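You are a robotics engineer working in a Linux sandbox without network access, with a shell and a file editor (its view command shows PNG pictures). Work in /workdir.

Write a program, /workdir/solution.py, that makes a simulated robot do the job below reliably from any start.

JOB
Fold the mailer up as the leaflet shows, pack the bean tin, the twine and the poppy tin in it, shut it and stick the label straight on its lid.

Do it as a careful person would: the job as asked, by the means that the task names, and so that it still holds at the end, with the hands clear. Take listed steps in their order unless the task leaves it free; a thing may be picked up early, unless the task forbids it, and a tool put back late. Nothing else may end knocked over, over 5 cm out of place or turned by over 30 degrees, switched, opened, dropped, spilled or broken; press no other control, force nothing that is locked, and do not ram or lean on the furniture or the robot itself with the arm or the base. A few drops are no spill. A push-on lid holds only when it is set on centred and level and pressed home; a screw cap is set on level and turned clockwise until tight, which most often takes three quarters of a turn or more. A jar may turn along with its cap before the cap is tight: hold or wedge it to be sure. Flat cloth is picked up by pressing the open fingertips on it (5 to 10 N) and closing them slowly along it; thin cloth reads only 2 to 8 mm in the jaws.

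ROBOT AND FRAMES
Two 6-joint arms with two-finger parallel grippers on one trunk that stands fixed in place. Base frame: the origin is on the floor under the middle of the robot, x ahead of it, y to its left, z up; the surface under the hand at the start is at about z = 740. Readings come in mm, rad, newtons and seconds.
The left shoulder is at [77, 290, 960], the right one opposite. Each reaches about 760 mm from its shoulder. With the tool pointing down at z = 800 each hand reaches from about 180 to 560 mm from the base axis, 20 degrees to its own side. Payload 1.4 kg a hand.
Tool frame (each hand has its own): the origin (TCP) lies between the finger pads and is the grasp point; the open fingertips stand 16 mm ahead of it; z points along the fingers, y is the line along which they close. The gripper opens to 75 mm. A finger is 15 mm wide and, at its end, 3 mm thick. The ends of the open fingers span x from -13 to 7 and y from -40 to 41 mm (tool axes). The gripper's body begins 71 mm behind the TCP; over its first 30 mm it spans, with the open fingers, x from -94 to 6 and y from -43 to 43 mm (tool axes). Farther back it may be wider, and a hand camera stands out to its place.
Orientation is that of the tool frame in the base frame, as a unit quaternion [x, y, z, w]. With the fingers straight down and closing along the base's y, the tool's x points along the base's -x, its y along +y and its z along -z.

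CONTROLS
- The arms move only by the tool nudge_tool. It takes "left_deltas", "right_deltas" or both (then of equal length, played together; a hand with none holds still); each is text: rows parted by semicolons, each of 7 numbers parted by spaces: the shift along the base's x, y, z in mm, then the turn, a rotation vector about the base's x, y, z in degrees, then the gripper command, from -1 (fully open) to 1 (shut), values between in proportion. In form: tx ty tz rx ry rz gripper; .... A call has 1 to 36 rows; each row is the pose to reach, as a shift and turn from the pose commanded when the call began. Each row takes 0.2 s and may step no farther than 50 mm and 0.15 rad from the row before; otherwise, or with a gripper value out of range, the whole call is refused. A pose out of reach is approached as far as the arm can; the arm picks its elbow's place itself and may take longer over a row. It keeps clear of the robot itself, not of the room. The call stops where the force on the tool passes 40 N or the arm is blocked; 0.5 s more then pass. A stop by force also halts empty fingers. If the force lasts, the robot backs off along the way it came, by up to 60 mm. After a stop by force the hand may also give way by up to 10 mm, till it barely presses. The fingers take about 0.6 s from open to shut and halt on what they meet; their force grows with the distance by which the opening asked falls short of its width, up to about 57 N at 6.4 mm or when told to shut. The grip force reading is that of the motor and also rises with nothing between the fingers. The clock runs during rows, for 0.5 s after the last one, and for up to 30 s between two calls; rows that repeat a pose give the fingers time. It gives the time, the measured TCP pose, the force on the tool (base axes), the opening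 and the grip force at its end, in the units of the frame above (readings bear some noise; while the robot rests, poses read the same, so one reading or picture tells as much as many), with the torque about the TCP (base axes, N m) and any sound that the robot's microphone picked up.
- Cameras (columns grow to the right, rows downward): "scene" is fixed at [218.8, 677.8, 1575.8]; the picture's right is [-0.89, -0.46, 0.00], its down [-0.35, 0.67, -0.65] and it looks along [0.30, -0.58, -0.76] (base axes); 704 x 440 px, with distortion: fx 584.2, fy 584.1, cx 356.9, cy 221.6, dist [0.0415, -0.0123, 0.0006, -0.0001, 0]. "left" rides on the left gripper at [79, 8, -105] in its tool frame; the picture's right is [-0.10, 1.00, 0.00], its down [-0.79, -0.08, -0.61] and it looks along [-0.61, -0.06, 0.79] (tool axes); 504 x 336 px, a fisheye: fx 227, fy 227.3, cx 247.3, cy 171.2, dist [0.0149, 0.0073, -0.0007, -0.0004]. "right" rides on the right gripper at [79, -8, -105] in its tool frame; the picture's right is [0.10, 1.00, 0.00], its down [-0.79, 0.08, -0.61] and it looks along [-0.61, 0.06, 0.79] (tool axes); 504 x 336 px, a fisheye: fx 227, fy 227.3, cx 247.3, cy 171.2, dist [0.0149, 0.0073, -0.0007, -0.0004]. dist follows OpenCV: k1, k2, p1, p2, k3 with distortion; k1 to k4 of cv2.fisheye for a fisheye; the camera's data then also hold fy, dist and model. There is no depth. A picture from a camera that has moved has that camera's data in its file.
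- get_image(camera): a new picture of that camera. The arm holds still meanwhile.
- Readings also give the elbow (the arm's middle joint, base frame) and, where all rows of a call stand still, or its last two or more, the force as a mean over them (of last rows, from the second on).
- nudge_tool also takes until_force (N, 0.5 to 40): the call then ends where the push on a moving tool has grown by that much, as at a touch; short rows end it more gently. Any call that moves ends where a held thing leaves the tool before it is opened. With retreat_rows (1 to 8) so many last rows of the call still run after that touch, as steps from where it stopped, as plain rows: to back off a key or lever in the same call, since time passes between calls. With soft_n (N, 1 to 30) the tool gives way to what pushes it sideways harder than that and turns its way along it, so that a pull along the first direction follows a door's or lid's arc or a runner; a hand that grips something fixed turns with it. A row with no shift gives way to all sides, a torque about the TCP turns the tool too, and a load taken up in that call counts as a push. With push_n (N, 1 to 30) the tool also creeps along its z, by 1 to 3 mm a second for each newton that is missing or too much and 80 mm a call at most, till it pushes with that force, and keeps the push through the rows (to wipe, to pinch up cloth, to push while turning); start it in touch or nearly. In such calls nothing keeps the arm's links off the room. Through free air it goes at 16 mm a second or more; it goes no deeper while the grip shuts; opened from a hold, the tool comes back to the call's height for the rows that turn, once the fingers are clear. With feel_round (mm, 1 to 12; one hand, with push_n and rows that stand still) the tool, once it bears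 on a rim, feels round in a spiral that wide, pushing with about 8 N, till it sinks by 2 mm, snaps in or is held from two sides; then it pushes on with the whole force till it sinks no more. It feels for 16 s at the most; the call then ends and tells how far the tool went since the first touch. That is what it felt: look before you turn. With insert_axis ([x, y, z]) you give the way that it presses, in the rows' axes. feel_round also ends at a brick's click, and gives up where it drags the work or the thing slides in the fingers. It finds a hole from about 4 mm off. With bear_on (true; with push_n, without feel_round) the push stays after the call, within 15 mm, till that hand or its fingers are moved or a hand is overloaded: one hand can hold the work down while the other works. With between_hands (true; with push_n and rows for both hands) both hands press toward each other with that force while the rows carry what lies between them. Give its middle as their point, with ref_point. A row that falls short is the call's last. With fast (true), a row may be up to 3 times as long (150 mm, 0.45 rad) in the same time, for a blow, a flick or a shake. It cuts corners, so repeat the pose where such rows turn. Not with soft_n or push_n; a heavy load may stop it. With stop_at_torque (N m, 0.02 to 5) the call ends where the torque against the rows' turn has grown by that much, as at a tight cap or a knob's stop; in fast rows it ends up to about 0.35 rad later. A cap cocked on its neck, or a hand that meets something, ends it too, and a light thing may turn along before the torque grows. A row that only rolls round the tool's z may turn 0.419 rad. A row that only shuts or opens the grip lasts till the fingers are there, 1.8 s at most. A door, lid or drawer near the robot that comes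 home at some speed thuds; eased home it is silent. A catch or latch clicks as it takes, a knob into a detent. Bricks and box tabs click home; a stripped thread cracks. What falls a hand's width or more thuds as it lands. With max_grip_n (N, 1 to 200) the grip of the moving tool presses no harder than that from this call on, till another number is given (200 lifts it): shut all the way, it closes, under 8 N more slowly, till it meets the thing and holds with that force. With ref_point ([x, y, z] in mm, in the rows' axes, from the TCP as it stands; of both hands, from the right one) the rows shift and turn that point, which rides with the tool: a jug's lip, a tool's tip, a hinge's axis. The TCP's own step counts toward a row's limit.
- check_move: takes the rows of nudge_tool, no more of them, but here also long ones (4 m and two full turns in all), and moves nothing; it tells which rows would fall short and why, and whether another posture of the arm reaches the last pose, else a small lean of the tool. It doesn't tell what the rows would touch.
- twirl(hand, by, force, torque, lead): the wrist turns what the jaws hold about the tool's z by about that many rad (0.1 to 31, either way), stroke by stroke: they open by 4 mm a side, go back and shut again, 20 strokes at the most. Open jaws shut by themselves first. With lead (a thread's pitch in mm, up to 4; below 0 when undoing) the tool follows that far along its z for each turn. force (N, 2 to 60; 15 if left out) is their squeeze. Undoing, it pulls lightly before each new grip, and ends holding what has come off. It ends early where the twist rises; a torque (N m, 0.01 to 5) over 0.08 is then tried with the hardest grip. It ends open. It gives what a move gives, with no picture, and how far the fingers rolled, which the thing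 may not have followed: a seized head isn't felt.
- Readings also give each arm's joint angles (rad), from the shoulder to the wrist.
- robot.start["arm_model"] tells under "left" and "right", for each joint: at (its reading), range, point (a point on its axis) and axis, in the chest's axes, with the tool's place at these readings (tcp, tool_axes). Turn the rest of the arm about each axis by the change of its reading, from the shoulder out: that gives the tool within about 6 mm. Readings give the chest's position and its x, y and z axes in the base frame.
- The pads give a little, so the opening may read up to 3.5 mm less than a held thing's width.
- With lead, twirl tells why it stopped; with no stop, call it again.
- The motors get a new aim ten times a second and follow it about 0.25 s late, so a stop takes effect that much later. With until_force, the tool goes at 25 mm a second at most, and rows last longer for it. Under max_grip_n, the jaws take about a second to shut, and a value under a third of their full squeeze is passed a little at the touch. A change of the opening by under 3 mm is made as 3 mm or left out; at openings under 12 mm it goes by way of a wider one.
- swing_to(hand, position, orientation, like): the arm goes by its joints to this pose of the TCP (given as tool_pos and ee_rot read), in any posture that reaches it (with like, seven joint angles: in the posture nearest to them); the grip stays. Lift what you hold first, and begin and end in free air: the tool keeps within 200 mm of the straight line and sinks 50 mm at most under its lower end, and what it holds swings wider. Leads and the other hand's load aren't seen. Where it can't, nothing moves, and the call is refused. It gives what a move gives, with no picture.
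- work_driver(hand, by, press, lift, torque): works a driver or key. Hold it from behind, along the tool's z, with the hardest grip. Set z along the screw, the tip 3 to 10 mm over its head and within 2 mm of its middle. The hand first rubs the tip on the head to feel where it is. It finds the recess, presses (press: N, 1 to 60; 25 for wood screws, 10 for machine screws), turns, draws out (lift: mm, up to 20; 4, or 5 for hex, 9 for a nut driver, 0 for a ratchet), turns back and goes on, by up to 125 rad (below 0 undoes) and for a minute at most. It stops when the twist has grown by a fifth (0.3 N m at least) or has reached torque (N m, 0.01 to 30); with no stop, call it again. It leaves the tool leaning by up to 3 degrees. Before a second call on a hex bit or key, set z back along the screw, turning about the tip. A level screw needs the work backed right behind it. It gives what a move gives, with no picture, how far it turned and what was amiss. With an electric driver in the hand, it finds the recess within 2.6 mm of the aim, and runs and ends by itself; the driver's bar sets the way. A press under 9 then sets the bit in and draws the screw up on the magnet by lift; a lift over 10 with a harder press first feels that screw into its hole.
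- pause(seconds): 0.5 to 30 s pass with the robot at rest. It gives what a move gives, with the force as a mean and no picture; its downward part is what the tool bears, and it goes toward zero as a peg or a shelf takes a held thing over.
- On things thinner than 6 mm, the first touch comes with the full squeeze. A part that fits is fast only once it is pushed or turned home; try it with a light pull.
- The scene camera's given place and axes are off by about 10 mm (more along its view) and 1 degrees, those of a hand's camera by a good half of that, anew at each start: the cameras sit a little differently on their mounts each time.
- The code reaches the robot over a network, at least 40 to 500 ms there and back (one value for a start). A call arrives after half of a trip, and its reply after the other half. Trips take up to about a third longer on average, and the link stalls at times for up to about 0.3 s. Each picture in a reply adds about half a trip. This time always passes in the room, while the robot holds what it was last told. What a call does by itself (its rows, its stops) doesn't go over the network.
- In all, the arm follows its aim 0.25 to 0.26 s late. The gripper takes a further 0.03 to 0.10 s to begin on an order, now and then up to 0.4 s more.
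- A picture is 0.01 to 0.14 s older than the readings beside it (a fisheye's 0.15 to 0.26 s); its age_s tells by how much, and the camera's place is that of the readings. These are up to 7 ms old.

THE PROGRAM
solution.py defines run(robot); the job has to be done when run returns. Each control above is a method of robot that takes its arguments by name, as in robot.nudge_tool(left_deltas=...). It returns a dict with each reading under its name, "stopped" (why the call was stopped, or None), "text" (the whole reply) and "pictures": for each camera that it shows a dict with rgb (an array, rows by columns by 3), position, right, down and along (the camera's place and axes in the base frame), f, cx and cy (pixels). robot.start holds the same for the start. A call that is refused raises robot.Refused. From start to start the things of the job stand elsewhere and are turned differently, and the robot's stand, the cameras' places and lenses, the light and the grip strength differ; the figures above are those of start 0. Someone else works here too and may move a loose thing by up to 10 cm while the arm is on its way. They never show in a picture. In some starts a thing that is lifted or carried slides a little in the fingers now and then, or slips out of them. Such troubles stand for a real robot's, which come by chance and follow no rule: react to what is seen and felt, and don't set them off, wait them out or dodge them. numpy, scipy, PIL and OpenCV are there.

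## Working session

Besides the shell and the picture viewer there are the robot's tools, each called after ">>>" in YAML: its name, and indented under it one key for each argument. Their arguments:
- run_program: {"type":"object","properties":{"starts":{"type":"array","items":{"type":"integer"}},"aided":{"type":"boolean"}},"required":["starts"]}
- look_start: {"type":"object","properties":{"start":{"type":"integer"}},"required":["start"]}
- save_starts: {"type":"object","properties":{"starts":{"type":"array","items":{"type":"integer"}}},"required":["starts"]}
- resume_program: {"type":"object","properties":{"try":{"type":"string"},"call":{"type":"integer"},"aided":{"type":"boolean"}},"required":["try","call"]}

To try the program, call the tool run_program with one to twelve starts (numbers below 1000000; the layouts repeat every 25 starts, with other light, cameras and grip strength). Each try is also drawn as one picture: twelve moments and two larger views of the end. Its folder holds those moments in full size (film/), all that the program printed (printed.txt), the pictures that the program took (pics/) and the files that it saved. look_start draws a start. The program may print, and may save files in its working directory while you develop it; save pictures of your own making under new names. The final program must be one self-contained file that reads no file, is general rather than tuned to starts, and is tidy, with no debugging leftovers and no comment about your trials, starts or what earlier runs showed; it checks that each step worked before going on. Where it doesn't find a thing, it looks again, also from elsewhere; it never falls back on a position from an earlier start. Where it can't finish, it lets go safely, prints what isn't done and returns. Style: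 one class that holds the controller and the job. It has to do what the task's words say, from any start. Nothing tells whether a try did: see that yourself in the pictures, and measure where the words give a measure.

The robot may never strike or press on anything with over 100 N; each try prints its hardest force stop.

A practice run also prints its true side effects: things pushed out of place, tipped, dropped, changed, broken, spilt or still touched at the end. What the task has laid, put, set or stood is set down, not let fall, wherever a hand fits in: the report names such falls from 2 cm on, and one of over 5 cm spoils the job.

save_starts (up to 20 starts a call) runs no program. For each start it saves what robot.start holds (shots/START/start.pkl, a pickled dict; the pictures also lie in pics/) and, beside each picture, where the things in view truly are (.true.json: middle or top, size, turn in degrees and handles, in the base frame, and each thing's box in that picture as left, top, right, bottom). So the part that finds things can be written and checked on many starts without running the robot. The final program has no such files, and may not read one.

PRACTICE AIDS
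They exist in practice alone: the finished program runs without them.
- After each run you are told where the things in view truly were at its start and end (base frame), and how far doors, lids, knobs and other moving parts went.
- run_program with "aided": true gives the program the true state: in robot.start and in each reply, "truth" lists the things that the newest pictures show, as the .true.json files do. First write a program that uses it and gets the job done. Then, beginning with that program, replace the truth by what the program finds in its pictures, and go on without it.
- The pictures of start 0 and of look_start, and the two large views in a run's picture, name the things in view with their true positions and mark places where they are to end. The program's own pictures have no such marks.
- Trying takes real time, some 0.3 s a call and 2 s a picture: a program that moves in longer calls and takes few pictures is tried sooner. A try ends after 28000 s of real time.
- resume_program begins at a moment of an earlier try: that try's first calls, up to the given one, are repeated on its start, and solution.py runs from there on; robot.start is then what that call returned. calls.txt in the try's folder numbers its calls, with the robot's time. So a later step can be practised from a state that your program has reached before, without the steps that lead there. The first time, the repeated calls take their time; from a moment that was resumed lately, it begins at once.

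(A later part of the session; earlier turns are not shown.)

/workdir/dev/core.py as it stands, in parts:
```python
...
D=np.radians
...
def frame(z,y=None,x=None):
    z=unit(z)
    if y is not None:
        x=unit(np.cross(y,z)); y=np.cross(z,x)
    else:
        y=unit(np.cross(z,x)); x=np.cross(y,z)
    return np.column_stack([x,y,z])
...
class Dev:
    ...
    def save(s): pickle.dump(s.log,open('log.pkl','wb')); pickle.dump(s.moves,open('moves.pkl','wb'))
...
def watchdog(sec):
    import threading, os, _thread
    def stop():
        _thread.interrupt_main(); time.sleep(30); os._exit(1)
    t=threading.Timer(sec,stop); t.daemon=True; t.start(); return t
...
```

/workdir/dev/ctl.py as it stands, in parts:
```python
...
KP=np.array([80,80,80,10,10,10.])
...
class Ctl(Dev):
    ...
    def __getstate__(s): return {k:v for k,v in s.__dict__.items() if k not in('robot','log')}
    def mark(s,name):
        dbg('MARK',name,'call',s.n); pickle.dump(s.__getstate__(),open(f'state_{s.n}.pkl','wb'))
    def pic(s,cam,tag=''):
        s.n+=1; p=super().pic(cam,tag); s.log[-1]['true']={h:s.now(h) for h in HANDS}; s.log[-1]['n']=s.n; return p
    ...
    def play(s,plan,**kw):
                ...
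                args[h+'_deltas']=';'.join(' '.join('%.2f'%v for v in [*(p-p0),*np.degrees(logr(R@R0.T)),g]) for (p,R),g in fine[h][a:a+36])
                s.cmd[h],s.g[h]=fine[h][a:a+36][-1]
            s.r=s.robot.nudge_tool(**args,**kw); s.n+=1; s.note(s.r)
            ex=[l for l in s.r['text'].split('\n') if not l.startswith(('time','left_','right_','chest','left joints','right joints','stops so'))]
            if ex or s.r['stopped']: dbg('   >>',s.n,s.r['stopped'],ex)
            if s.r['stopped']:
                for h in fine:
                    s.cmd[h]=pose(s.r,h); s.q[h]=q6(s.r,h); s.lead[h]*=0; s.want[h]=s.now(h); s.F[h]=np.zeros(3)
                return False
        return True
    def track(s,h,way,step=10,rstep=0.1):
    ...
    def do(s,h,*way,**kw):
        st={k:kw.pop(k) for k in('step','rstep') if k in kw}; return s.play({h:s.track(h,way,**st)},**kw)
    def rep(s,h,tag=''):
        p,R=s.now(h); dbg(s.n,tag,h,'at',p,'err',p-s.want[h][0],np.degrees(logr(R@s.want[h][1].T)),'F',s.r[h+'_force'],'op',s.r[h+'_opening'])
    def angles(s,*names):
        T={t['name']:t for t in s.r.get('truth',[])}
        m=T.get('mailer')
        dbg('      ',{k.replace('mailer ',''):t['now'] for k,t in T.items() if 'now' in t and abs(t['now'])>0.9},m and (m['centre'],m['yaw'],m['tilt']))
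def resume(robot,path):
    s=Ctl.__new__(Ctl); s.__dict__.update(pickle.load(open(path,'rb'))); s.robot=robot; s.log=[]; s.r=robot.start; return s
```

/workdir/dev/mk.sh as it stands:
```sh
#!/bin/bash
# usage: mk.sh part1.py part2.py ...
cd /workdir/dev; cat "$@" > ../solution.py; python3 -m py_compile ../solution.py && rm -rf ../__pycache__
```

>>> resume_program:
  try: "005_start1"
  call: 20
  aided: true

```text
start 1: the program ran to its end; ended at 93 s after 18 calls; force stops 0; side effects: seed box back is still touched; picture: runs/008_start1/film.png
truly, at the start (base frame, mm): mailer middle [372.0, -52.0, 741.0], turned -90.0 degrees; bean tin middle [578.0, -306.0, 748.0], turned -135.0 degrees; mailer inside top [376.0, -52.0, 743.0], turned -90.0 degrees; twine middle [727.0, -370.0, 749.0], turned 165.0 degrees; poppy tin middle [491.0, -406.0, 748.0], turned 135.0 degrees; label middle [456.0, 309.0, 815.0], turned -59.0 degrees; mailer left front ear middle [276.0, 71.0, 741.0], turned to -0.0 degrees (shut 90.0, open 0.0); mailer front wall middle [275.0, -52.0, 741.0], turned to 0.0 degrees (shut 90.0, open 0.0); mailer left outer wall middle [373.0, 83.0, 741.0], turned to 0.0 degrees (shut 90.0, open 0.0); mailer left wall top middle [373.0, 123.0, 741.0], turned to 0.0 degrees (shut 90.0, open 0.0); mailer left inner wall middle [373.0, 162.0, 741.0], turned to 0.0 degrees (shut 90.0, open 0.0); mailer left back ear middle [469.0, 70.0, 741.0], turned to 0.0 degrees (shut 90.0, open 0.0); mailer right front ear middle [275.0, -175.0, 741.0], turned to -0.0 degrees (shut 90.0, open 0.0); mailer back wall middle [470.0, -53.0, 741.0], turned to -0.0 degrees (shut 90.0, open 0.0); mailer right outer wall middle [372.0, -187.0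, 741.0], turned to 0.0 degrees (shut 90.0, open 0.0); mailer right wall top middle [372.0, -227.0, 741.0], turned to 0.0 degrees (shut 90.0, open 0.0)
truly, at the end (base frame, mm): mailer middle [372.0, -52.0, 742.0], turned -90.0 degrees; bean tin middle [578.0, -306.0, 748.0], turned -135.0 degrees; mailer inside top [376.0, -52.0, 743.0], turned -90.0 degrees; twine middle [727.0, -370.0, 749.0], turned 165.0 degrees; poppy tin middle [491.0, -406.0, 748.0], turned 135.0 degrees; label middle [456.0, 309.0, 815.0], turned -59.0 degrees; mailer back wall middle [470.0, -53.0, 741.0], turned to -0.0 degrees (shut 90.0, open 0.0); mailer left back ear middle [469.0, 70.0, 745.0], turned to 6.3 degrees (shut 90.0, open 0.0); mailer left outer wall middle [373.0, 83.0, 742.0], turned to 0.0 degrees (shut 90.0, open 0.0); mailer left wall top middle [373.0, 123.0, 742.0], turned to -0.0 degrees (shut 90.0, open 0.0); mailer right back ear middle [469.0, -175.0, 742.0], turned to 0.0 degrees (shut 90.0, open 0.0); mailer lid middle [567.0, -53.0, 741.0], turned to 0.0 degrees (shut 90.0, open 0.0); mailer left lid wing middle [567.0, 61.0, 742.0], turned to 0.0 degrees (shut 90.0, open 0.0); mailer left inner wall middle [373.0, 162.0, 742.0], turned to -0.0 degrees (shut 90.0, open 0.0); mailer right lid wing middle [566.0, -167.0, 742.0], turned to 0.0 degrees (shut 90.0, open 0.0); mailer right outer wall middle [372.0, -187.0, 742.0], turned to 0.0 degrees (shut 90.0, open 0.0)
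truly, parts that move: mailer left front ear turns from 90 (shut) to 0 (open) degrees: -0 at the start, -0 to -0 on the way, -0 at the end; mailer front wall turns from 90 (shut) to 0 (open) degrees: 0 at the start, 0 to 0 on the way, 0 at the end; mailer left outer wall turns from 90 (shut) to 0 (open) degrees: 0 at the start, 0 to 0 on the way, 0 at the end; mailer left wall top turns from 90 (shut) to 0 (open) degrees: 0 at the start, 0 to 0 on the way, -0 at the end; mailer left inner wall turns from 90 (shut) to 0 (open) degrees: 0 at the start, 0 to 0 on the way, -0 at the end; mailer left back ear turns from 90 (shut) to 0 (open) degrees: 0 at the start, 0 to 22.6 on the way, 6.3 at the end; mailer right front ear turns from 90 (shut) to 0 (open) degrees: -0 at the start, -0 to -0 on the way, -0 at the end; mailer back wall turns from 90 (shut) to 0 (open) degrees: -0 at the start, -0 to -0 on the way, -0 at the end
```

```bash
cd /workdir; R=$(ls -d runs/* | tail -1); cut -c1-250 $R/dbg.txt; ls $R/pics | grep png | tr '\n' ' '
```

```text
22 (15, 4, 8) left at [465.9  60.3 749.8] err [-1.5 -4.2  0.1] [ 0.5 -0.2  0.1] F [-9.1, 6.4, 3.5] op 74.8
23  left at [470.1  40.6 785.1] err [  2.7 -10.6  -3.4] [-1.1 -1.  -0.3] F [-1.4, 1.3, -3.1] op 74.6
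       {} ([372.0, -52.0, 742.0], -90.0, 0)
24 (8, 6, 10) left at [465.7  58.6 745.1] err [-1.7 -5.  -0.1] [ 0.2 -0.1 -0. ] F [-12.0, 10.7, 3.0] op 75.0
25  left at [465.5  54.7 767.2] err [ -1.9   4.5 -16.8] [1.3 0.7 0.1] F [1.1, 5.5, -3.5] op 75.0
       {'left back ear': 22.5} ([372.0, -52.0, 742.0], -90.0, 0)
27  left at [470.1  39.3 782.8] err [2.7 4.  0.9] [ 1.3 -1.   0.2] F [-13.0, 7.9, 1.1] op 74.6
       {'left back ear': 7.8} ([372.0, -52.0, 742.0], -90.0, 0)
29  left at [469.3  36.8 784.5] err [1.9 4.7 0.1] [ 1.3 -0.9  0.2] F [-12.9, 9.1, -0.1] op 74.6
       {'left back ear': 7.8} ([372.0, -52.0, 742.0], -90.0, 0)
       {'left back ear': 6.2} ([372.0, -52.0, 742.0], -90.0, 0)
31  left at [469.9  20.6 791.1] err [ 2.5 -0.9  1.1] [ 0.2 -0.7  0.1] F [-12.3, 8.7, -0.5] op 74.6
       {'left back ear': 6.3} ([372.0, -52.0, 742.0], -90.0, 0)
       {'left back ear': 6.3} ([372.0, -52.0, 742.0], -90.0, 0)
33  left at [471.2  11.  796.3] err [3.8 5.2 3.6] [ 0.6 -0.6  0.6] F [-13.4, 9.5, 0.2] op 74.4
       {'left back ear': 6.3} ([372.0, -52.0, 742.0], -90.0, 0)
       {'left back ear': 6.1} ([372.0, -52.0, 742.0], -90.0, 0)
   >> 35 None ['left hand out of reach, approached as far as the arm can: row 10 (row 10: the arm would meet the other arm; short by 5.0 mm and 0.0 rad)']
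35  left at [471.3  11.1 795.8] err [ 3.9 28.4  9.3] [ 0.6 -0.4  0.6] F [-12.7, 10.6, 0.7] op 74.4
       {'left back ear': 6.3} ([372.0, -52.0, 742.0], -90.0, 0)
       {'left back ear': 6.3} ([372.0, -52.0, 742.0], -90.0, 0)
       {'left back ear': 6.3} ([372.0, -52.0, 742.0], -90.0, 0)
028_left.png 036_left.png 038_left.png 051_left.png 
```

```bash
cd /workdir/dev; python3 - <<'EOF'
s=open('ctl.py').read()
s=s.replace("""                return False
        return True""","""                s.keep(); return False
        s.keep(); return True""").replace("    def mark(s,name):","""    def keep(s):
        import os
        os.makedirs('st',exist_ok=True); pickle.dump(s.__getstate__(),open(f'st/{s.n}.pkl','wb'))
    def mark(s,name):""")
open('ctl.py','w').write(s)
EOF
cat > e5.py <<'EOF'
def run(robot):
    watchdog(400)
    d=resume(robot,'/workdir/runs/005_start1/state_20.pkl')
    try: job(d)
    finally: d.save()
def job(d):
    c=np.array([372.4,-52.3,743]); Z=np.zeros(3)
    ang=lambda:[t for t in d.r['truth'] if t['name']=='mailer left back ear'][0]['now']
    d.do('left',dict(p=c+[95,165,30],F=Z,g=-1))
    d.do('right',dict(p=c+[110,-20,20],F=Z),dict(p=c+[110,-75,20]),dict(p=c+[110,-75,0]),dict(F=[0,0,-12],n=3))
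    for tilt,f,da in ((8,6,10),(8,6,10),(8,8,10)):
        R=frame([0,-np.tan(D(tilt)),-1],x=[-1,0,0]); M=lambda x,y,z:c+[x,y,z]-R@[0,37.5,0]
        def arc(a,r=58): return M(95,95.2+r*np.cos(D(a)),-1.5+r*np.sin(D(a)))
        d.do('left',dict(p=M(95,160,25),R=R,F=Z),dict(p=M(95,158,3)),dict(p=M(95,157,-3),step=2),dict(F=[0,0,-1],n=2),dict(p=M(95,153,-3),F=[0,-2,-1],step=2),dict(F=[0,-f,-1],n=3)); d.rep('left',(tilt,f,da))
        d.do('left',*[dict(p=arc(a),F=[0,-f,0],step=30) for a in np.arange(da,41,da)]); d.rep('left'); d.angles()
        d.do('left',dict(p=arc(30,85),F=Z)); d.angles()
        if ang()>5: break
    else: return
    R=frame([0,-0.8,-1],x=[-1,0,0]); M=lambda x,y,z:c+[x,y,z]
    def arc(a,r=45): return M(95,95.2+r*np.cos(D(a))+3*np.sin(D(a)),-1.5+r*np.sin(D(a))-3*np.cos(D(a)))
    d.do('left',dict(p=M(95,175,30),R=R,g=1),dict(p=M(95,165,2)),dict(p=M(95,158,-1)),dict(p=M(95,143,0),step=4)); d.rep('left'); d.angles(); d.pic('left')
    for a1 in (30,45,60,90,90,120,150):
        d.do('left',*[dict(p=arc(a)) for a in np.linspace(10,a1,8)]); d.rep('left',a1); d.angles()
        if a1==90: d.pic('left')
        d.do('left',*[dict(p=arc(a)) for a in np.linspace(a1,8,10)]); d.angles()
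    d.pic('left')
    d.r=d.robot.pause(seconds=10); d.angles()
EOF
./mk.sh core.py ctl.py e5.py
```

```text
(no output)
```

>>> resume_program:
  try: "005_start1"
  call: 20
  aided: true

```text
start 1: the program ran to its end; ended at 115 s after 25 calls; force stops 0; side effects: seed box back is still touched; picture: runs/009_start1/film.png
truly, at the start (base frame, mm): mailer middle [372.0, -52.0, 741.0], turned -90.0 degrees; bean tin middle [578.0, -306.0, 748.0], turned -135.0 degrees; mailer inside top [376.0, -52.0, 743.0], turned -90.0 degrees; twine middle [727.0, -370.0, 749.0], turned 165.0 degrees; poppy tin middle [491.0, -406.0, 748.0], turned 135.0 degrees; label middle [456.0, 309.0, 815.0], turned -59.0 degrees; mailer left front ear middle [276.0, 71.0, 741.0], turned to -0.0 degrees (shut 90.0, open 0.0); mailer front wall middle [275.0, -52.0, 741.0], turned to 0.0 degrees (shut 90.0, open 0.0); mailer left outer wall middle [373.0, 83.0, 741.0], turned to 0.0 degrees (shut 90.0, open 0.0); mailer left wall top middle [373.0, 123.0, 741.0], turned to 0.0 degrees (shut 90.0, open 0.0); mailer left inner wall middle [373.0, 162.0, 741.0], turned to 0.0 degrees (shut 90.0, open 0.0); mailer left back ear middle [469.0, 70.0, 741.0], turned to 0.0 degrees (shut 90.0, open 0.0); mailer right front ear middle [275.0, -175.0, 741.0], turned to -0.0 degrees (shut 90.0, open 0.0); mailer back wall middle [470.0, -53.0, 741.0], turned to -0.0 degrees (shut 90.0, open 0.0); mailer right outer wall middle [372.0, -187.0, 741.0], turned to 0.0 degrees (shut 90.0, open 0.0); mailer right wall top middle [372.0, -227.0, 741.0], turned to 0.0 degrees (shut 90.0, open 0.0)
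truly, at the end (base frame, mm): mailer middle [372.0, -52.0, 742.0], turned -90.0 degrees; bean tin middle [578.0, -306.0, 748.0], turned -135.0 degrees; mailer inside top [376.0, -52.0, 743.0], turned -90.0 degrees; twine middle [727.0, -370.0, 749.0], turned 165.0 degrees; poppy tin middle [491.0, -406.0, 748.0], turned 135.0 degrees; label middle [456.0, 309.0, 815.0], turned -59.0 degrees; mailer right back ear middle [468.0, -175.0, 742.0], turned to 0.0 degrees (shut 90.0, open 0.0); mailer left back ear middle [469.0, 49.0, 768.0], turned to 76.0 degrees (shut 90.0, open 0.0); mailer back wall middle [471.0, -52.0, 741.0], turned to -0.0 degrees (shut 90.0, open 0.0); mailer left outer wall middle [373.0, 83.0, 742.0], turned to -0.0 degrees (shut 90.0, open 0.0); mailer left wall top middle [373.0, 123.0, 742.0], turned to -0.0 degrees (shut 90.0, open 0.0); mailer right lid wing middle [566.0, -167.0, 742.0], turned to 0.1 degrees (shut 90.0, open 0.0); mailer left inner wall middle [373.0, 162.0, 742.0], turned to -0.0 degrees (shut 90.0, open 0.0); mailer left lid wing middle [567.0, 62.0, 742.0], turned to 0.0 degrees (shut 90.0, open 0.0); mailer right outer wall middle [372.0, -187.0, 742.0], turned to 0.0 degrees (shut 90.0, open 0.0); mailer lid middle [567.0, -53.0, 741.0], turned to 0.0 degrees (shut 90.0, open 0.0)
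truly, parts that move: mailer left front ear turns from 90 (shut) to 0 (open) degrees: -0 at the start, -0 to -0 on the way, -0 at the end; mailer front wall turns from 90 (shut) to 0 (open) degrees: 0 at the start, 0 to 0 on the way, 0 at the end; mailer left outer wall turns from 90 (shut) to 0 (open) degrees: 0 at the start, 0 to 0 on the way, -0 at the end; mailer left wall top turns from 90 (shut) to 0 (open) degrees: 0 at the start, 0 to 0 on the way, -0 at the end; mailer left inner wall turns from 90 (shut) to 0 (open) degrees: 0 at the start, 0 to 0 on the way, -0 at the end; mailer left back ear turns from 90 (shut) to 0 (open) degrees: 0 at the start, 0 to 145.2 on the way, 76 at the end; mailer right front ear turns from 90 (shut) to 0 (open) degrees: -0 at the start, -0 to -0 on the way, -0 at the end; mailer back wall turns from 90 (shut) to 0 (open) degrees: -0 at the start, -0 to -0 on the way, -0 at the end
```

```bash
cd /workdir; R=$(ls -d runs/* | tail -1); cut -c1-250 $R/dbg.txt; ls $R/pics | grep png | tr '\n' ' '
```

```text
23 (8, 6, 10) left at [465.5  58.4 745.5] err [-1.9 -5.1  0.3] [ 0.4 -0.2  0.1] F [-11.4, 11.3, 3.3] op 75.0
24  left at [465.6  45.3 783.6] err [-1.8 -4.9 -0.4] [ 0.4 -0.  -0. ] F [-0.6, 4.9, -1.9] op 75.0
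       {'left back ear': 40.9} ([372.0, -52.0, 742.0], -90.0, 0)
       {'left back ear': 16.8} ([372.0, -52.0, 742.0], -90.0, 0)
26  left at [469.3  90.6 742.9] err [ 1.9 -0.1 -0.1] [ 0.5 -0.3  0.3] F [-9.3, 1.7, 3.7] op 0.0
       {'left back ear': 16.8} ([372.0, -52.0, 742.0], -90.0, 0)
28 30 left at [469.5  85.9 757.4] err [ 2.1  2.5 -4. ] [ 0.5 -0.2  0.3] F [1.0, 1.5, -4.9] op 0.0
       {'left back ear': 29.4} ([372.0, -52.0, 742.0], -90.0, 0)
       {'left back ear': 18.5} ([372.0, -52.0, 742.0], -90.0, 0)
30 45 left at [464.5  81.8 766.7] err [-2.9  5.  -4.5] [1.  1.2 0.1] F [-0.6, 1.8, -5.9] op 0.0
       {'left back ear': 38.7} ([372.0, -52.0, 742.0], -90.0, 0)
       {'left back ear': 18.6} ([372.0, -52.0, 742.0], -90.0, 0)
32 60 left at [463.   72.9 774. ] err [-4.4  4.9 -5. ] [1.  1.2 0.1] F [-0.5, 3.3, -5.4] op 0.0
       {'left back ear': 50.5} ([372.0, -52.0, 742.0], -90.0, 0)
       {'left back ear': 23.7} ([372.0, -52.0, 742.0], -90.0, 0)
34 90 left at [465.5  50.4 781.2] err [-1.9  4.5 -5.3] [1.  0.6 0.3] F [-6.5, 4.0, 0.6] op 0.0
       {'left back ear': 78.6} ([372.0, -52.0, 742.0], -90.0, 0)
       {'left back ear': 40.1} ([372.0, -52.0, 742.0], -90.0, 0)
37 90 left at [467.6  48.2 784.8] err [ 0.2  2.3 -1.7] [ 1.  -0.3  0.2] F [-8.7, 3.8, 1.0] op 0.0
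       {'left back ear': 82.7} ([372.0, -52.0, 742.0], -90.0, 0)
       {'left back ear': 43.9} ([372.0, -52.0, 742.0], -90.0, 0)
40 120 left at [470.6  26.8 782.3] err [3.2 3.8 0.3] [ 0.3 -0.2  0.4] F [-10.4, 4.7, 3.2] op 0.0
       {'left back ear': 110.9} ([372.0, -52.0, 742.0], -90.0, 0)
       {'left back ear': 56.7} ([372.0, -52.0, 742.0], -90.0, 0)
42 150 left at [467.9   6.3 767.4] err [0.5 0.8 0.8] [ 0.4 -0.2  0.2] F [-9.2, 5.4, 3.3] op 0.0
       {'left back ear': 145.2} ([372.0, -52.0, 742.0], -90.0, 0)
       {'left back ear': 76.0} ([372.0, -52.0, 742.0], -90.0, 0)
       {'left back ear': 76.0} ([372.0, -52.0, 742.0], -90.0, 0)
028_left.png 038_left.png 049_left.png 053_left.png 062_left.png 
```

```bash
cd /workdir/dev
ls ../runs/009_start1/st | sort -n | tail -2; cat > e5.py <<'EOF'
def run(robot):
    watchdog(400)
    d=resume(robot,'/workdir/runs/009_start1/st/43.pkl')
    try: job(d)
    finally: d.save()
def job(d):
    c=np.array([372.4,-52.3,743]); Z=np.zeros(3)
    M=lambda x,y,z:c+[x,y,z]
    def arc(a,r=45): return M(95,95.2+r*np.cos(D(a))+3*np.sin(D(a)),-1.5+r*np.sin(D(a))-3*np.cos(D(a)))
    d.do('left',*[dict(p=arc(a)) for a in np.linspace(10,140,12)]); d.angles()
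    for i in range(2): d.r=d.robot.pause(seconds=20); d.angles()
    d.do('left',*[dict(p=arc(a)) for a in np.linspace(140,50,10)]); d.angles()
    for k in range(2):
        d.do('left',*[dict(p=arc(a)) for a in np.linspace(50,178,12)],dict(F=[0,0,-5],n=3)); d.angles()
        d.do('left',*[dict(p=arc(a),F=Z) for a in np.linspace(178,50,10)]); d.angles()
    R=frame([0,0.0,-1],x=[-1,0,0])
    d.do('left',dict(p=arc(50,90)),dict(p=arc(90,90),R=R),dict(p=arc(115,80)),dict(p=arc(125,45))); d.angles()
    for a1 in (70,45,20,0):
        d.do('left',*[dict(p=arc(a+8)) for a in np.linspace(115,a1,10)]); d.angles()
        d.do('left',*[dict(p=arc(a+8)) for a in np.linspace(a1,115,10)]); d.angles()
EOF
./mk.sh core.py ctl.py e5.py; sed -n '18,$p' ../runs/009_start1/calls.txt | head -30 | tr '\n' ';'
```

```text
42.pkl
43.pkl
18 35.8 s get_image;19 39.2 s nudge_tool;20 39.7 s get_image;21 41.7 s nudge_tool;22 45.8 s nudge_tool;23 50.8 s nudge_tool;24 52.6 s nudge_tool;25 54.1 s nudge_tool;26 57.9 s nudge_tool;27 58.4 s get_image;28 61.1 s nudge_tool;29 64.1 s nudge_tool;30 66.7 s nudge_tool;31 69.7 s nudge_tool;32 72.2 s nudge_tool;33 75.2 s nudge_tool;34 77.8 s nudge_tool;35 78.2 s get_image;36 81.4 s nudge_tool;37 83.9 s nudge_tool;38 84.4 s get_image;39 87.6 s nudge_tool;40 91.5 s nudge_tool;41 94.5 s nudge_tool;42 98.5 s nudge_tool;43 103.3 s nudge_tool;44 103.8 s get_image;45 114.9 s pause;
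```

```bash
cd /workdir; ls dev runs; wc -l dev/*.py
```

```text
dev:
cal_004_start1_left.pkl
cal_004_start1_right.pkl
core.py
ctl.py
e2.py
e3.py
e4.py
e5.py
fit_004_start1.pkl
fits.pkl
flat.py
kin.py
mk.sh
mosaic.npy
sheet.py
t1.py
t2.py
t3.py
t4.py
t5.py
t6.py
t7.py
t8.py

runs:
002_start0
003_start0
004_start1
004_start8
005_start1
006_start1
007_start1
008_start1
009_start1
  138 dev/core.py
   95 dev/ctl.py
   19 dev/e2.py
   35 dev/e3.py
   31 dev/e4.py
   20 dev/e5.py
   46 dev/flat.py
   36 dev/kin.py
   12 dev/sheet.py
   18 dev/t1.py
   34 dev/t2.py
   16 dev/t3.py
   11 dev/t4.py
   16 dev/t5.py
   43 dev/t6.py
   11 dev/t7.py
   14 dev/t8.py
  595 total
```

```bash
cd /workdir/dev; cat core.py; cat ctl.py; cat e5.py
```

```text
import numpy as np, cv2, time, pickle, json
from scipy.spatial.transform import Rotation as Rot
np.set_printoptions(precision=1,suppress=True,linewidth=160)
HANDS=('left','right')
SIDE={'left':1,'right':-1}
QLO=np.array([-2.583,-1.536,0.035,-1.536,0.035,-2.059]); QHI=np.array([3.019,2.059,3.054,1.536,3.107,2.059])
def unit(v):
    v=np.asarray(v,float); return v/np.linalg.norm(v)
def rv(v): return Rot.from_rotvec(v).as_matrix()
def rx(a): c,s=np.cos(a),np.sin(a); return np.array([[1,0,0],[0,c,-s],[0,s,c]])
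def ry(a): c,s=np.cos(a),np.sin(a); return np.array([[c,0,s],[0,1,0],[-s,0,c]])
def rz(a): c,s=np.cos(a),np.sin(a); return np.array([[c,-s,0],[s,c,0],[0,0,1]])
def logr(R): return Rot.from_matrix(R).as_rotvec()
D=np.radians
TOOL0=np.array([[0,0,1.],[0,1,0],[-1,0,0]])
L1=264.; L2=np.hypot(245,60); A2=np.arctan2(60,245); L3=74.; L4=166.4; OFF=44.
def fk(h,q,full=False):
    s=SIDE[h]; R1=rz(-s*q[0]); p1=np.array([60.2,300.*s,960]); p2=p1+R1@[20,0,0]
    R2=R1@ry(q[1]); p3=p2+R2@[0,0,L1]
    R3=R2@ry(q[2]-np.pi/2); p4=p3+R3@[245,0,60]
    R4=R3@ry(q[3]); w=p4+R4@[L3,0,0]
    R5=R4@rz(s*(q[4]-np.pi/2)); R=R5@rx(-s*q[5])@TOOL0
    p=w+R@[OFF,0,L4]
    if full: return p,R,np.array([p1,p2,p3,p4,w,w]),np.array([[0,0,-s],R1[:,1],R1[:,1],R1[:,1],s*R4[:,2],-s*R5[:,0]])
    return p,R
def ik(h,p,R):
    """joint angles and margin to the limits (rad; below 0: out of reach)"""
    s=SIDE[h]; w=p-R@[OFF,0,L4]-[60.2,300.*s,960]
    yaw=np.arctan2(w[1],w[0]); Rl=rz(-yaw)@R; z=Rl[:,2]
    b=np.arcsin(np.clip(z[1],-1,1)); phi=np.arctan2(-z[2],z[0])
    M=(ry(phi)@rz(b)).T@Rl@TOOL0.T; roll=np.arctan2(M[2,1],M[1,1])
    r=np.hypot(w[0],w[1])-20-L3*np.cos(phi); hh=w[2]+L3*np.sin(phi); d=np.hypot(r,hh)
    c=(d*d-L1*L1-L2*L2)/(2*L1*L2); over=(L1+L2-d)/100
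    e=np.arccos(np.clip(c,-1,1))
    q2=np.arctan2(r,hh)-np.arctan2(L2*np.sin(e),L1+L2*np.cos(e)); q3=e+A2
    q=np.array([-s*yaw,q2,q3,phi-q2-q3+np.pi/2,np.pi/2+s*b,-s*roll])
    return q,min((q-QLO).min(),(QHI-q).min(),over)
def frame(z,y=None,x=None):
    z=unit(z)
    if y is not None:
        x=unit(np.cross(y,z)); y=np.cross(z,x)
    else:
        y=unit(np.cross(z,x)); x=np.cross(y,z)
    return np.column_stack([x,y,z])
CAMP={'left':np.array([79,8,-105.]),'right':np.array([79,-8,-105.])}
def camR(h):
    s=SIDE[h]; return frame([-0.607,-0.0615*s,0.792],x=[-0.1*s,0.995,0])
def project(pic,P,R=None,t=None):
    if R is None: R=np.column_stack([pic['right'],pic['down'],pic['along']]); t=np.array(pic['position'])
    X=(np.asarray(P,float)-t)@R; k=pic['dist']
    if pic['model']=='fisheye':
        r=np.hypot(X[...,0],X[...,1])+1e-9; th=np.arctan2(r,X[...,2]); t2=th*th
        s=th*(1+t2*(k[0]+t2*(k[1]+t2*(k[2]+t2*k[3]))))/r; x=X[...,0]*s; y=X[...,1]*s
    else:
        z=np.maximum(X[...,2],1e-6); a=X[...,0]/z; b=X[...,1]/z; r2=np.minimum(a*a+b*b,2); s=1+r2*(k[0]+r2*(k[1]+r2*k[4]))
        x=a*s+2*k[2]*a*b+k[3]*(r2+2*a*a); y=b*s+k[2]*(r2+2*b*b)+2*k[3]*a*b
    return np.stack([pic['cx']+pic['f']*x,pic['cy']+pic['fy']*y],-1)
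def rays(pic,uv):
    uv=np.asarray(uv,float); x=(uv[...,0]-pic['cx'])/pic['f']; y=(uv[...,1]-pic['cy'])/pic['fy']; k=pic['dist']
    if pic['model']=='fisheye':
        td=np.hypot(x,y)+1e-9; th=td.copy()
        for _ in range(6):
            t2=th*th; th=td/(1+t2*(k[0]+t2*(k[1]+t2*(k[2]+t2*k[3]))))
        s=np.sin(th)/td; return np.stack([x*s,y*s,np.cos(th)],-1)
    a,b=x.copy(),y.copy()
    for _ in range(6):
        r2=a*a+b*b; s=1+r2*(k[0]+r2*(k[1]+r2*k[4]))
        a,b=(x-2*k[2]*a*b-k[3]*(r2+2*a*a))/s,(y-k[2]*(r2+2*b*b)-2*k[3]*a*b)/s
    v=np.stack([a,b,np.ones_like(a)],-1); return v/np.linalg.norm(v,axis=-1,keepdims=True)
def campose(pic):
    R=np.column_stack([pic['right'],pic['down'],pic['along']]); u,_,v=np.linalg.svd(R)
    return u@v,np.array(pic['position'],float)
def q6(r,h): return np.array(r[h+'_joint angles'])[[0,1,3,4,5,6]]
def pose(r,h): return np.array(r[h+'_tool_pos'],float),Rot.from_quat(r[h+'_ee_rot']).as_matrix()
class Dev:
    def __init__(s,robot):
        s.robot=robot; s.r=robot.start; s.log=[]; s.moves=[]; s.truth={}
        s.cmd={h:pose(s.r,h) for h in HANDS}; s.g={h:1-2*s.r[h+'_opening']/75 for h in HANDS}
        s.note(s.r)
    def note(s,r):
        for t in r.get('truth',[]): s.truth[t['name']]=t
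    def pic(s,cam,tag=''):
        r=s.robot.get_image(camera=cam); s.note(r); p=r['pictures'][cam]
        s.log.append(dict(cam=cam,tag=tag,pic=p,r={k:v for k,v in s.r.items() if k not in('pictures',)},truth=r.get('truth'),cmd=dict(s.cmd),nm=len(s.moves)))
        return p
    def save(s): pickle.dump(s.log,open('log.pkl','wb')); pickle.dump(s.moves,open('moves.pkl','wb'))
    def go(s,h,p,R=None,g=None,step=40,rstep=0.13,hold=0,**kw):
        p0,R0=s.cmd[h]; p=np.array(p,float); R=R0 if R is None else R
        if g is not None: s.g[h]=g
        d=p-p0; w=logr(R@R0.T)
        n=int(max(np.linalg.norm(d)/step,np.linalg.norm(w)/rstep))+1
        if n>36-hold:
            s.go(h,p0+d/2,rv(w/2)@R0,g,step,rstep,**kw); return s.go(h,p,R,g,step,rstep,hold,**kw)
        m=min(ik(h,p0+d*k/n,rv(w*k/n)@R0)[1] for k in range(1,n+1))
        if m<0: print('unreachable',h,p,m)
        ks=list(range(1,n+1))+[n]*hold
        rows=';'.join(' '.join('%.2f'%v for v in [*(d*k/n),*np.degrees(w*k/n),np.clip(s.g[h],-1,1)]) for k in ks)
        s.r=s.robot.nudge_tool(**{h+'_deltas':rows},**kw); s.cmd[h]=(p,R)
        ex=[l for l in s.r['text'].split('\n') if not l.startswith(('time','left_','right_','chest','left joints','right joints'))]
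        if ex or s.r['stopped']: print('   >>',s.r['stopped'],ex)
        return s.r
    def rows(s,h,poses,g=None):
        p0,R0=s.cmd[h]
        return ';'.join(' '.join('%.2f'%v for v in [*(p-p0),*np.degrees(logr(R@R0.T)),np.clip(s.g[h],-1,1)]) for p,R in poses)
    def goq(s,h,q,hold=1,n=None,g=None,**kw):
        if g is not None: s.g[h]=g
        q0,_=ik(h,*s.cmd[h])
        if n is None:
            P=[fk(h,q0+(q-q0)*k/20) for k in range(21)]
            n=int(20*max(max(np.linalg.norm(a[0]-b[0])/45,np.linalg.norm(logr(a[1]@b[1].T))/0.14) for a,b in zip(P,P[1:])))+1
        if n+hold>36:
            s.goq(h,(q+q0)/2,0); return s.goq(h,q,hold)
        P=[fk(h,q0+(q-q0)*k/n) for k in list(range(1,n+1))+[n]*hold]
        s.r=s.robot.nudge_tool(**{h+'_deltas':s.rows(h,P)},**kw); s.cmd[h]=P[-1]
        ex=[l for l in s.r['text'].split('\n') if not l.startswith(('time','left_','right_','chest','left joints','right joints','stops so'))]
        if ex or s.r['stopped']: print('   >>',s.r['stopped'],ex)
        s.moves.append((h,q,q6(s.r,h),s.r[h+'_force'],s.r[h+'_moment']))
        return s.r
    def swing(s,h,p,R):
        q,m=ik(h,np.array(p,float),R)
        if m<0: print('unreachable',h,p,m); return None
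        try: s.r=s.robot.swing_to(hand=h,position=[float(v) for v in p],orientation=[float(v) for v in Rot.from_matrix(R).as_quat()],like=[float(v) for v in np.insert(q,2,0)])
        except s.robot.Refused as e:
            print('refused',e); return None
        s.cmd[h]=(np.array(p,float),R); return s.r
    def err(s,h):
        p,R=pose(s.r,h); return p-s.cmd[h][0],np.degrees(logr(R@s.cmd[h][1].T))
def aim(h,p,tilt=0,roll=0,side=0):
    """tool frame leaning outward by tilt, rolled by roll"""
    yaw=np.arctan2(p[1]-300*SIDE[h],p[0]-60)
    return rz(yaw)@ry(D(90-tilt))@rz(D(side))@rx(D(roll))@TOOL0
def watchdog(sec):
    import threading, os, _thread
    def stop():
        _thread.interrupt_main(); time.sleep(30); os._exit(1)
    t=threading.Timer(sec,stop); t.daemon=True; t.start(); return t
def dbg(*a):
    with open('dbg.txt','a') as f: print(*a,file=f)
PLAY=np.array([9,29,20,18,17,18])*1e-3; BIAS=np.array([0,-4,-2,0,0,0])*1e-3
KP=np.array([80,80,80,10,10,10.])
TIP=np.array([-3,0,16.])
def grav(h,q):
    p,R,P,A=fk(h,q,True)
    com=np.array([(P[1]+P[2])/2,(P[2]+P[3])/2,(P[3]+P[4])/2,P[4]+R[:,2]*20,P[4]+R[:,2]*80+R[:,0]*5]); m=np.array([1.47,0.98,0.47,0.40,0.7])
    tau=np.zeros(6)
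    for j in range(1,6):
        d=m[j-1:]@(com[j-1:]-P[j])/1000; tau[j]=-9.81*(A[j,0]*d[1]-A[j,1]*d[0])
    return tau
class Ctl(Dev):
    def __init__(s,robot,cal):
        super().__init__(robot); s.x=cal; s.lead={h:np.zeros(6) for h in HANDS}; s.q={h:q6(s.r,h) for h in HANDS}; s.F={h:np.zeros(3) for h in HANDS}
        s.want={h:s.model(h,s.q[h],s.lead[h]) for h in HANDS}; s.n=0
    def __getstate__(s): return {k:v for k,v in s.__dict__.items() if k not in('robot','log')}
    def keep(s):
        import os
        os.makedirs('st',exist_ok=True); pickle.dump(s.__getstate__(),open(f'st/{s.n}.pkl','wb'))
    def mark(s,name):
        dbg('MARK',name,'call',s.n); pickle.dump(s.__getstate__(),open(f'state_{s.n}.pkl','wb'))
    def pic(s,cam,tag=''):
        s.n+=1; p=super().pic(cam,tag); s.log[-1]['true']={h:s.now(h) for h in HANDS}; s.log[-1]['n']=s.n; return p
    def model(s,h,q,dirn):
        x=s.x[h]; tau=grav(h,q)
        p,R=fk(h,q+x[:6]+x[12:18]*tau+x[18:24]*dirn+x[24:30]*np.tanh(tau/0.1)+x[36:42]*(q-[0,.5,1.5,1,1.57,0]))
        Rb=rv(x[33:36]); b=np.array([60,300*SIDE[h],900]); R=Rb@R
        return Rb@(p-b)+b+x[30:33]+R@TIP,R
    def now(s,h):
        q=ik(h,*pose(s.r,h))[0]; return s.model(h,q,np.tanh((ik(h,*s.cmd[h])[0]-q)/0.008))
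    def solve(s,h,p,R,dirn):
        pn,Rn=p-R@TIP,R
        for _ in range(3):
            q,m=ik(h,pn,Rn); pt,Rt=s.model(h,q,dirn); dR=R@Rt.T; pn=pn+(p-R@TIP)-(pt-Rt@TIP); Rn=dR@Rn
        return ik(h,pn,Rn)
    def play(s,plan,**kw):
        """plan: hand -> list of (q, grip, force)"""
        n=max(len(v) for v in plan.values()); poses={}
        for h,W in plan.items():
            W=W+[W[-1]]*(n-len(W)); out=[]
            for q,g,F in W:
                s.lead[h]=np.clip(s.lead[h]+(q-s.q[h])/0.002,-1,1); s.q[h]=q
                p,R,P,A=fk(h,q,True); tau=np.cross(A,(p+R@TIP-P)/1000)@F
                out.append((fk(h,np.clip(q+s.lead[h]*PLAY+BIAS+tau/KP,QLO+.01,QHI-.01)),g))
            poses[h]=out; s.F[h]=W[-1][2]
        fine={h:[] for h in poses}; last={h:s.cmd[h] for h in poses}
        for k in range(n):
            m=int(max(max(np.linalg.norm(poses[h][k][0][0]-last[h][0])/48,np.linalg.norm(logr(poses[h][k][0][1]@last[h][1].T))/0.145) for h in poses))+1
            for h in poses:
                (p,R),g=poses[h][k]; p0,R0=last[h]; w=logr(R@R0.T)
                fine[h]+=[((p0+(p-p0)*i/m,rv(w*i/m)@R0),g) for i in range(1,m+1)]; last[h]=(p,R)
        n=len(fine[h])
        for a in range(0,n,36):
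            args={}
            for h in fine:
                p0,R0=s.cmd[h]
                args[h+'_deltas']=';'.join(' '.join('%.2f'%v for v in [*(p-p0),*np.degrees(logr(R@R0.T)),g]) for (p,R),g in fine[h][a:a+36])
                s.cmd[h],s.g[h]=fine[h][a:a+36][-1]
            s.r=s.robot.nudge_tool(**args,**kw); s.n+=1; s.note(s.r)
            ex=[l for l in s.r['text'].split('\n') if not l.startswith(('time','left_','right_','chest','left joints','right joints','stops so'))]
            if ex or s.r['stopped']: dbg('   >>',s.n,s.r['stopped'],ex)
            if s.r['stopped']:
                for h in fine:
                    s.cmd[h]=pose(s.r,h); s.q[h]=q6(s.r,h); s.lead[h]*=0; s.want[h]=s.now(h); s.F[h]=np.zeros(3)
                s.keep(); return False
        s.keep(); return True
    def track(s,h,way,step=10,rstep=0.1):
        """way: list of dict(p,R,g,F); straight lines between"""
        out=[]; p0,R0=s.want[h]; g=s.g[h]; F0=s.F[h]; q0=s.q[h]; lead=s.lead[h].copy()
        for w in way:
            p=np.array(w.get('p',p0),float); R=w.get('R',R0); g=w.get('g',g); F=np.array(w.get('F',F0),float); d=logr(R@R0.T)
            n=max(int(max(np.linalg.norm(p-p0)/w.get('step',step),np.linalg.norm(d)/rstep))+1,w.get('n',1))
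            for k in range(1,n+1):
                q,m=s.solve(h,p0+(p-p0)*k/n,rv(d*k/n)@R0,lead)
                if m<0: dbg('unreachable',h,p,m)
                lead=np.clip(lead+(q-q0)/0.002,-1,1); q0=q
                out.append((q,g,F0+(F-F0)*k/n))
            p0,R0,F0=p,R,F
        s.want[h]=(p0,R0); return out
    def joint(s,h,p,R,g=None):
        p=np.array(p,float); q,m=s.solve(h,p,R,np.zeros(6)); q0=s.q[h]; g=s.g[h] if g is None else g
        if m<0: dbg('unreachable',h,p,m)
        P=[fk(h,q0+(q-q0)*k/10) for k in range(11)]
        n=int(10*max(max(np.linalg.norm(a[0]-b[0])/40,np.linalg.norm(logr(a[1]@b[1].T))/0.12) for a,b in zip(P,P[1:])))+1
        s.want[h]=(p,R); return [(q0+(q-q0)*k/n,g,np.zeros(3)) for k in list(range(1,n+1))]
    def to(s,h,p,R,g=None): return s.play({h:s.joint(h,p,R,g)})
    def do(s,h,*way,**kw):
        st={k:kw.pop(k) for k in('step','rstep') if k in kw}; return s.play({h:s.track(h,way,**st)},**kw)
    def rep(s,h,tag=''):
        p,R=s.now(h); dbg(s.n,tag,h,'at',p,'err',p-s.want[h][0],np.degrees(logr(R@s.want[h][1].T)),'F',s.r[h+'_force'],'op',s.r[h+'_opening'])
    def angles(s,*names):
        T={t['name']:t for t in s.r.get('truth',[])}
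        m=T.get('mailer')
        dbg('      ',{k.replace('mailer ',''):t['now'] for k,t in T.items() if 'now' in t and abs(t['now'])>0.9},m and (m['centre'],m['yaw'],m['tilt']))
def resume(robot,path):
    s=Ctl.__new__(Ctl); s.__dict__.update(pickle.load(open(path,'rb'))); s.robot=robot; s.log=[]; s.r=robot.start; return s
def run(robot):
    watchdog(400)
    d=resume(robot,'/workdir/runs/009_start1/st/43.pkl')
    try: job(d)
    finally: d.save()
def job(d):
    c=np.array([372.4,-52.3,743]); Z=np.zeros(3)
    M=lambda x,y,z:c+[x,y,z]
    def arc(a,r=45): return M(95,95.2+r*np.cos(D(a))+3*np.sin(D(a)),-1.5+r*np.sin(D(a))-3*np.cos(D(a)))
    d.do('left',*[dict(p=arc(a)) for a in np.linspace(10,140,12)]); d.angles()
    for i in range(2): d.r=d.robot.pause(seconds=20); d.angles()
    d.do('left',*[dict(p=arc(a)) for a in np.linspace(140,50,10)]); d.angles()
    for k in range(2):
        d.do('left',*[dict(p=arc(a)) for a in np.linspace(50,178,12)],dict(F=[0,0,-5],n=3)); d.angles()
        d.do('left',*[dict(p=arc(a),F=Z) for a in np.linspace(178,50,10)]); d.angles()
    R=frame([0,0.0,-1],x=[-1,0,0])
    d.do('left',dict(p=arc(50,90)),dict(p=arc(90,90),R=R),dict(p=arc(115,80)),dict(p=arc(125,45))); d.angles()
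    for a1 in (70,45,20,0):
        d.do('left',*[dict(p=arc(a+8)) for a in np.linspace(115,a1,10)]); d.angles()
        d.do('left',*[dict(p=arc(a+8)) for a in np.linspace(a1,115,10)]); d.angles()
```

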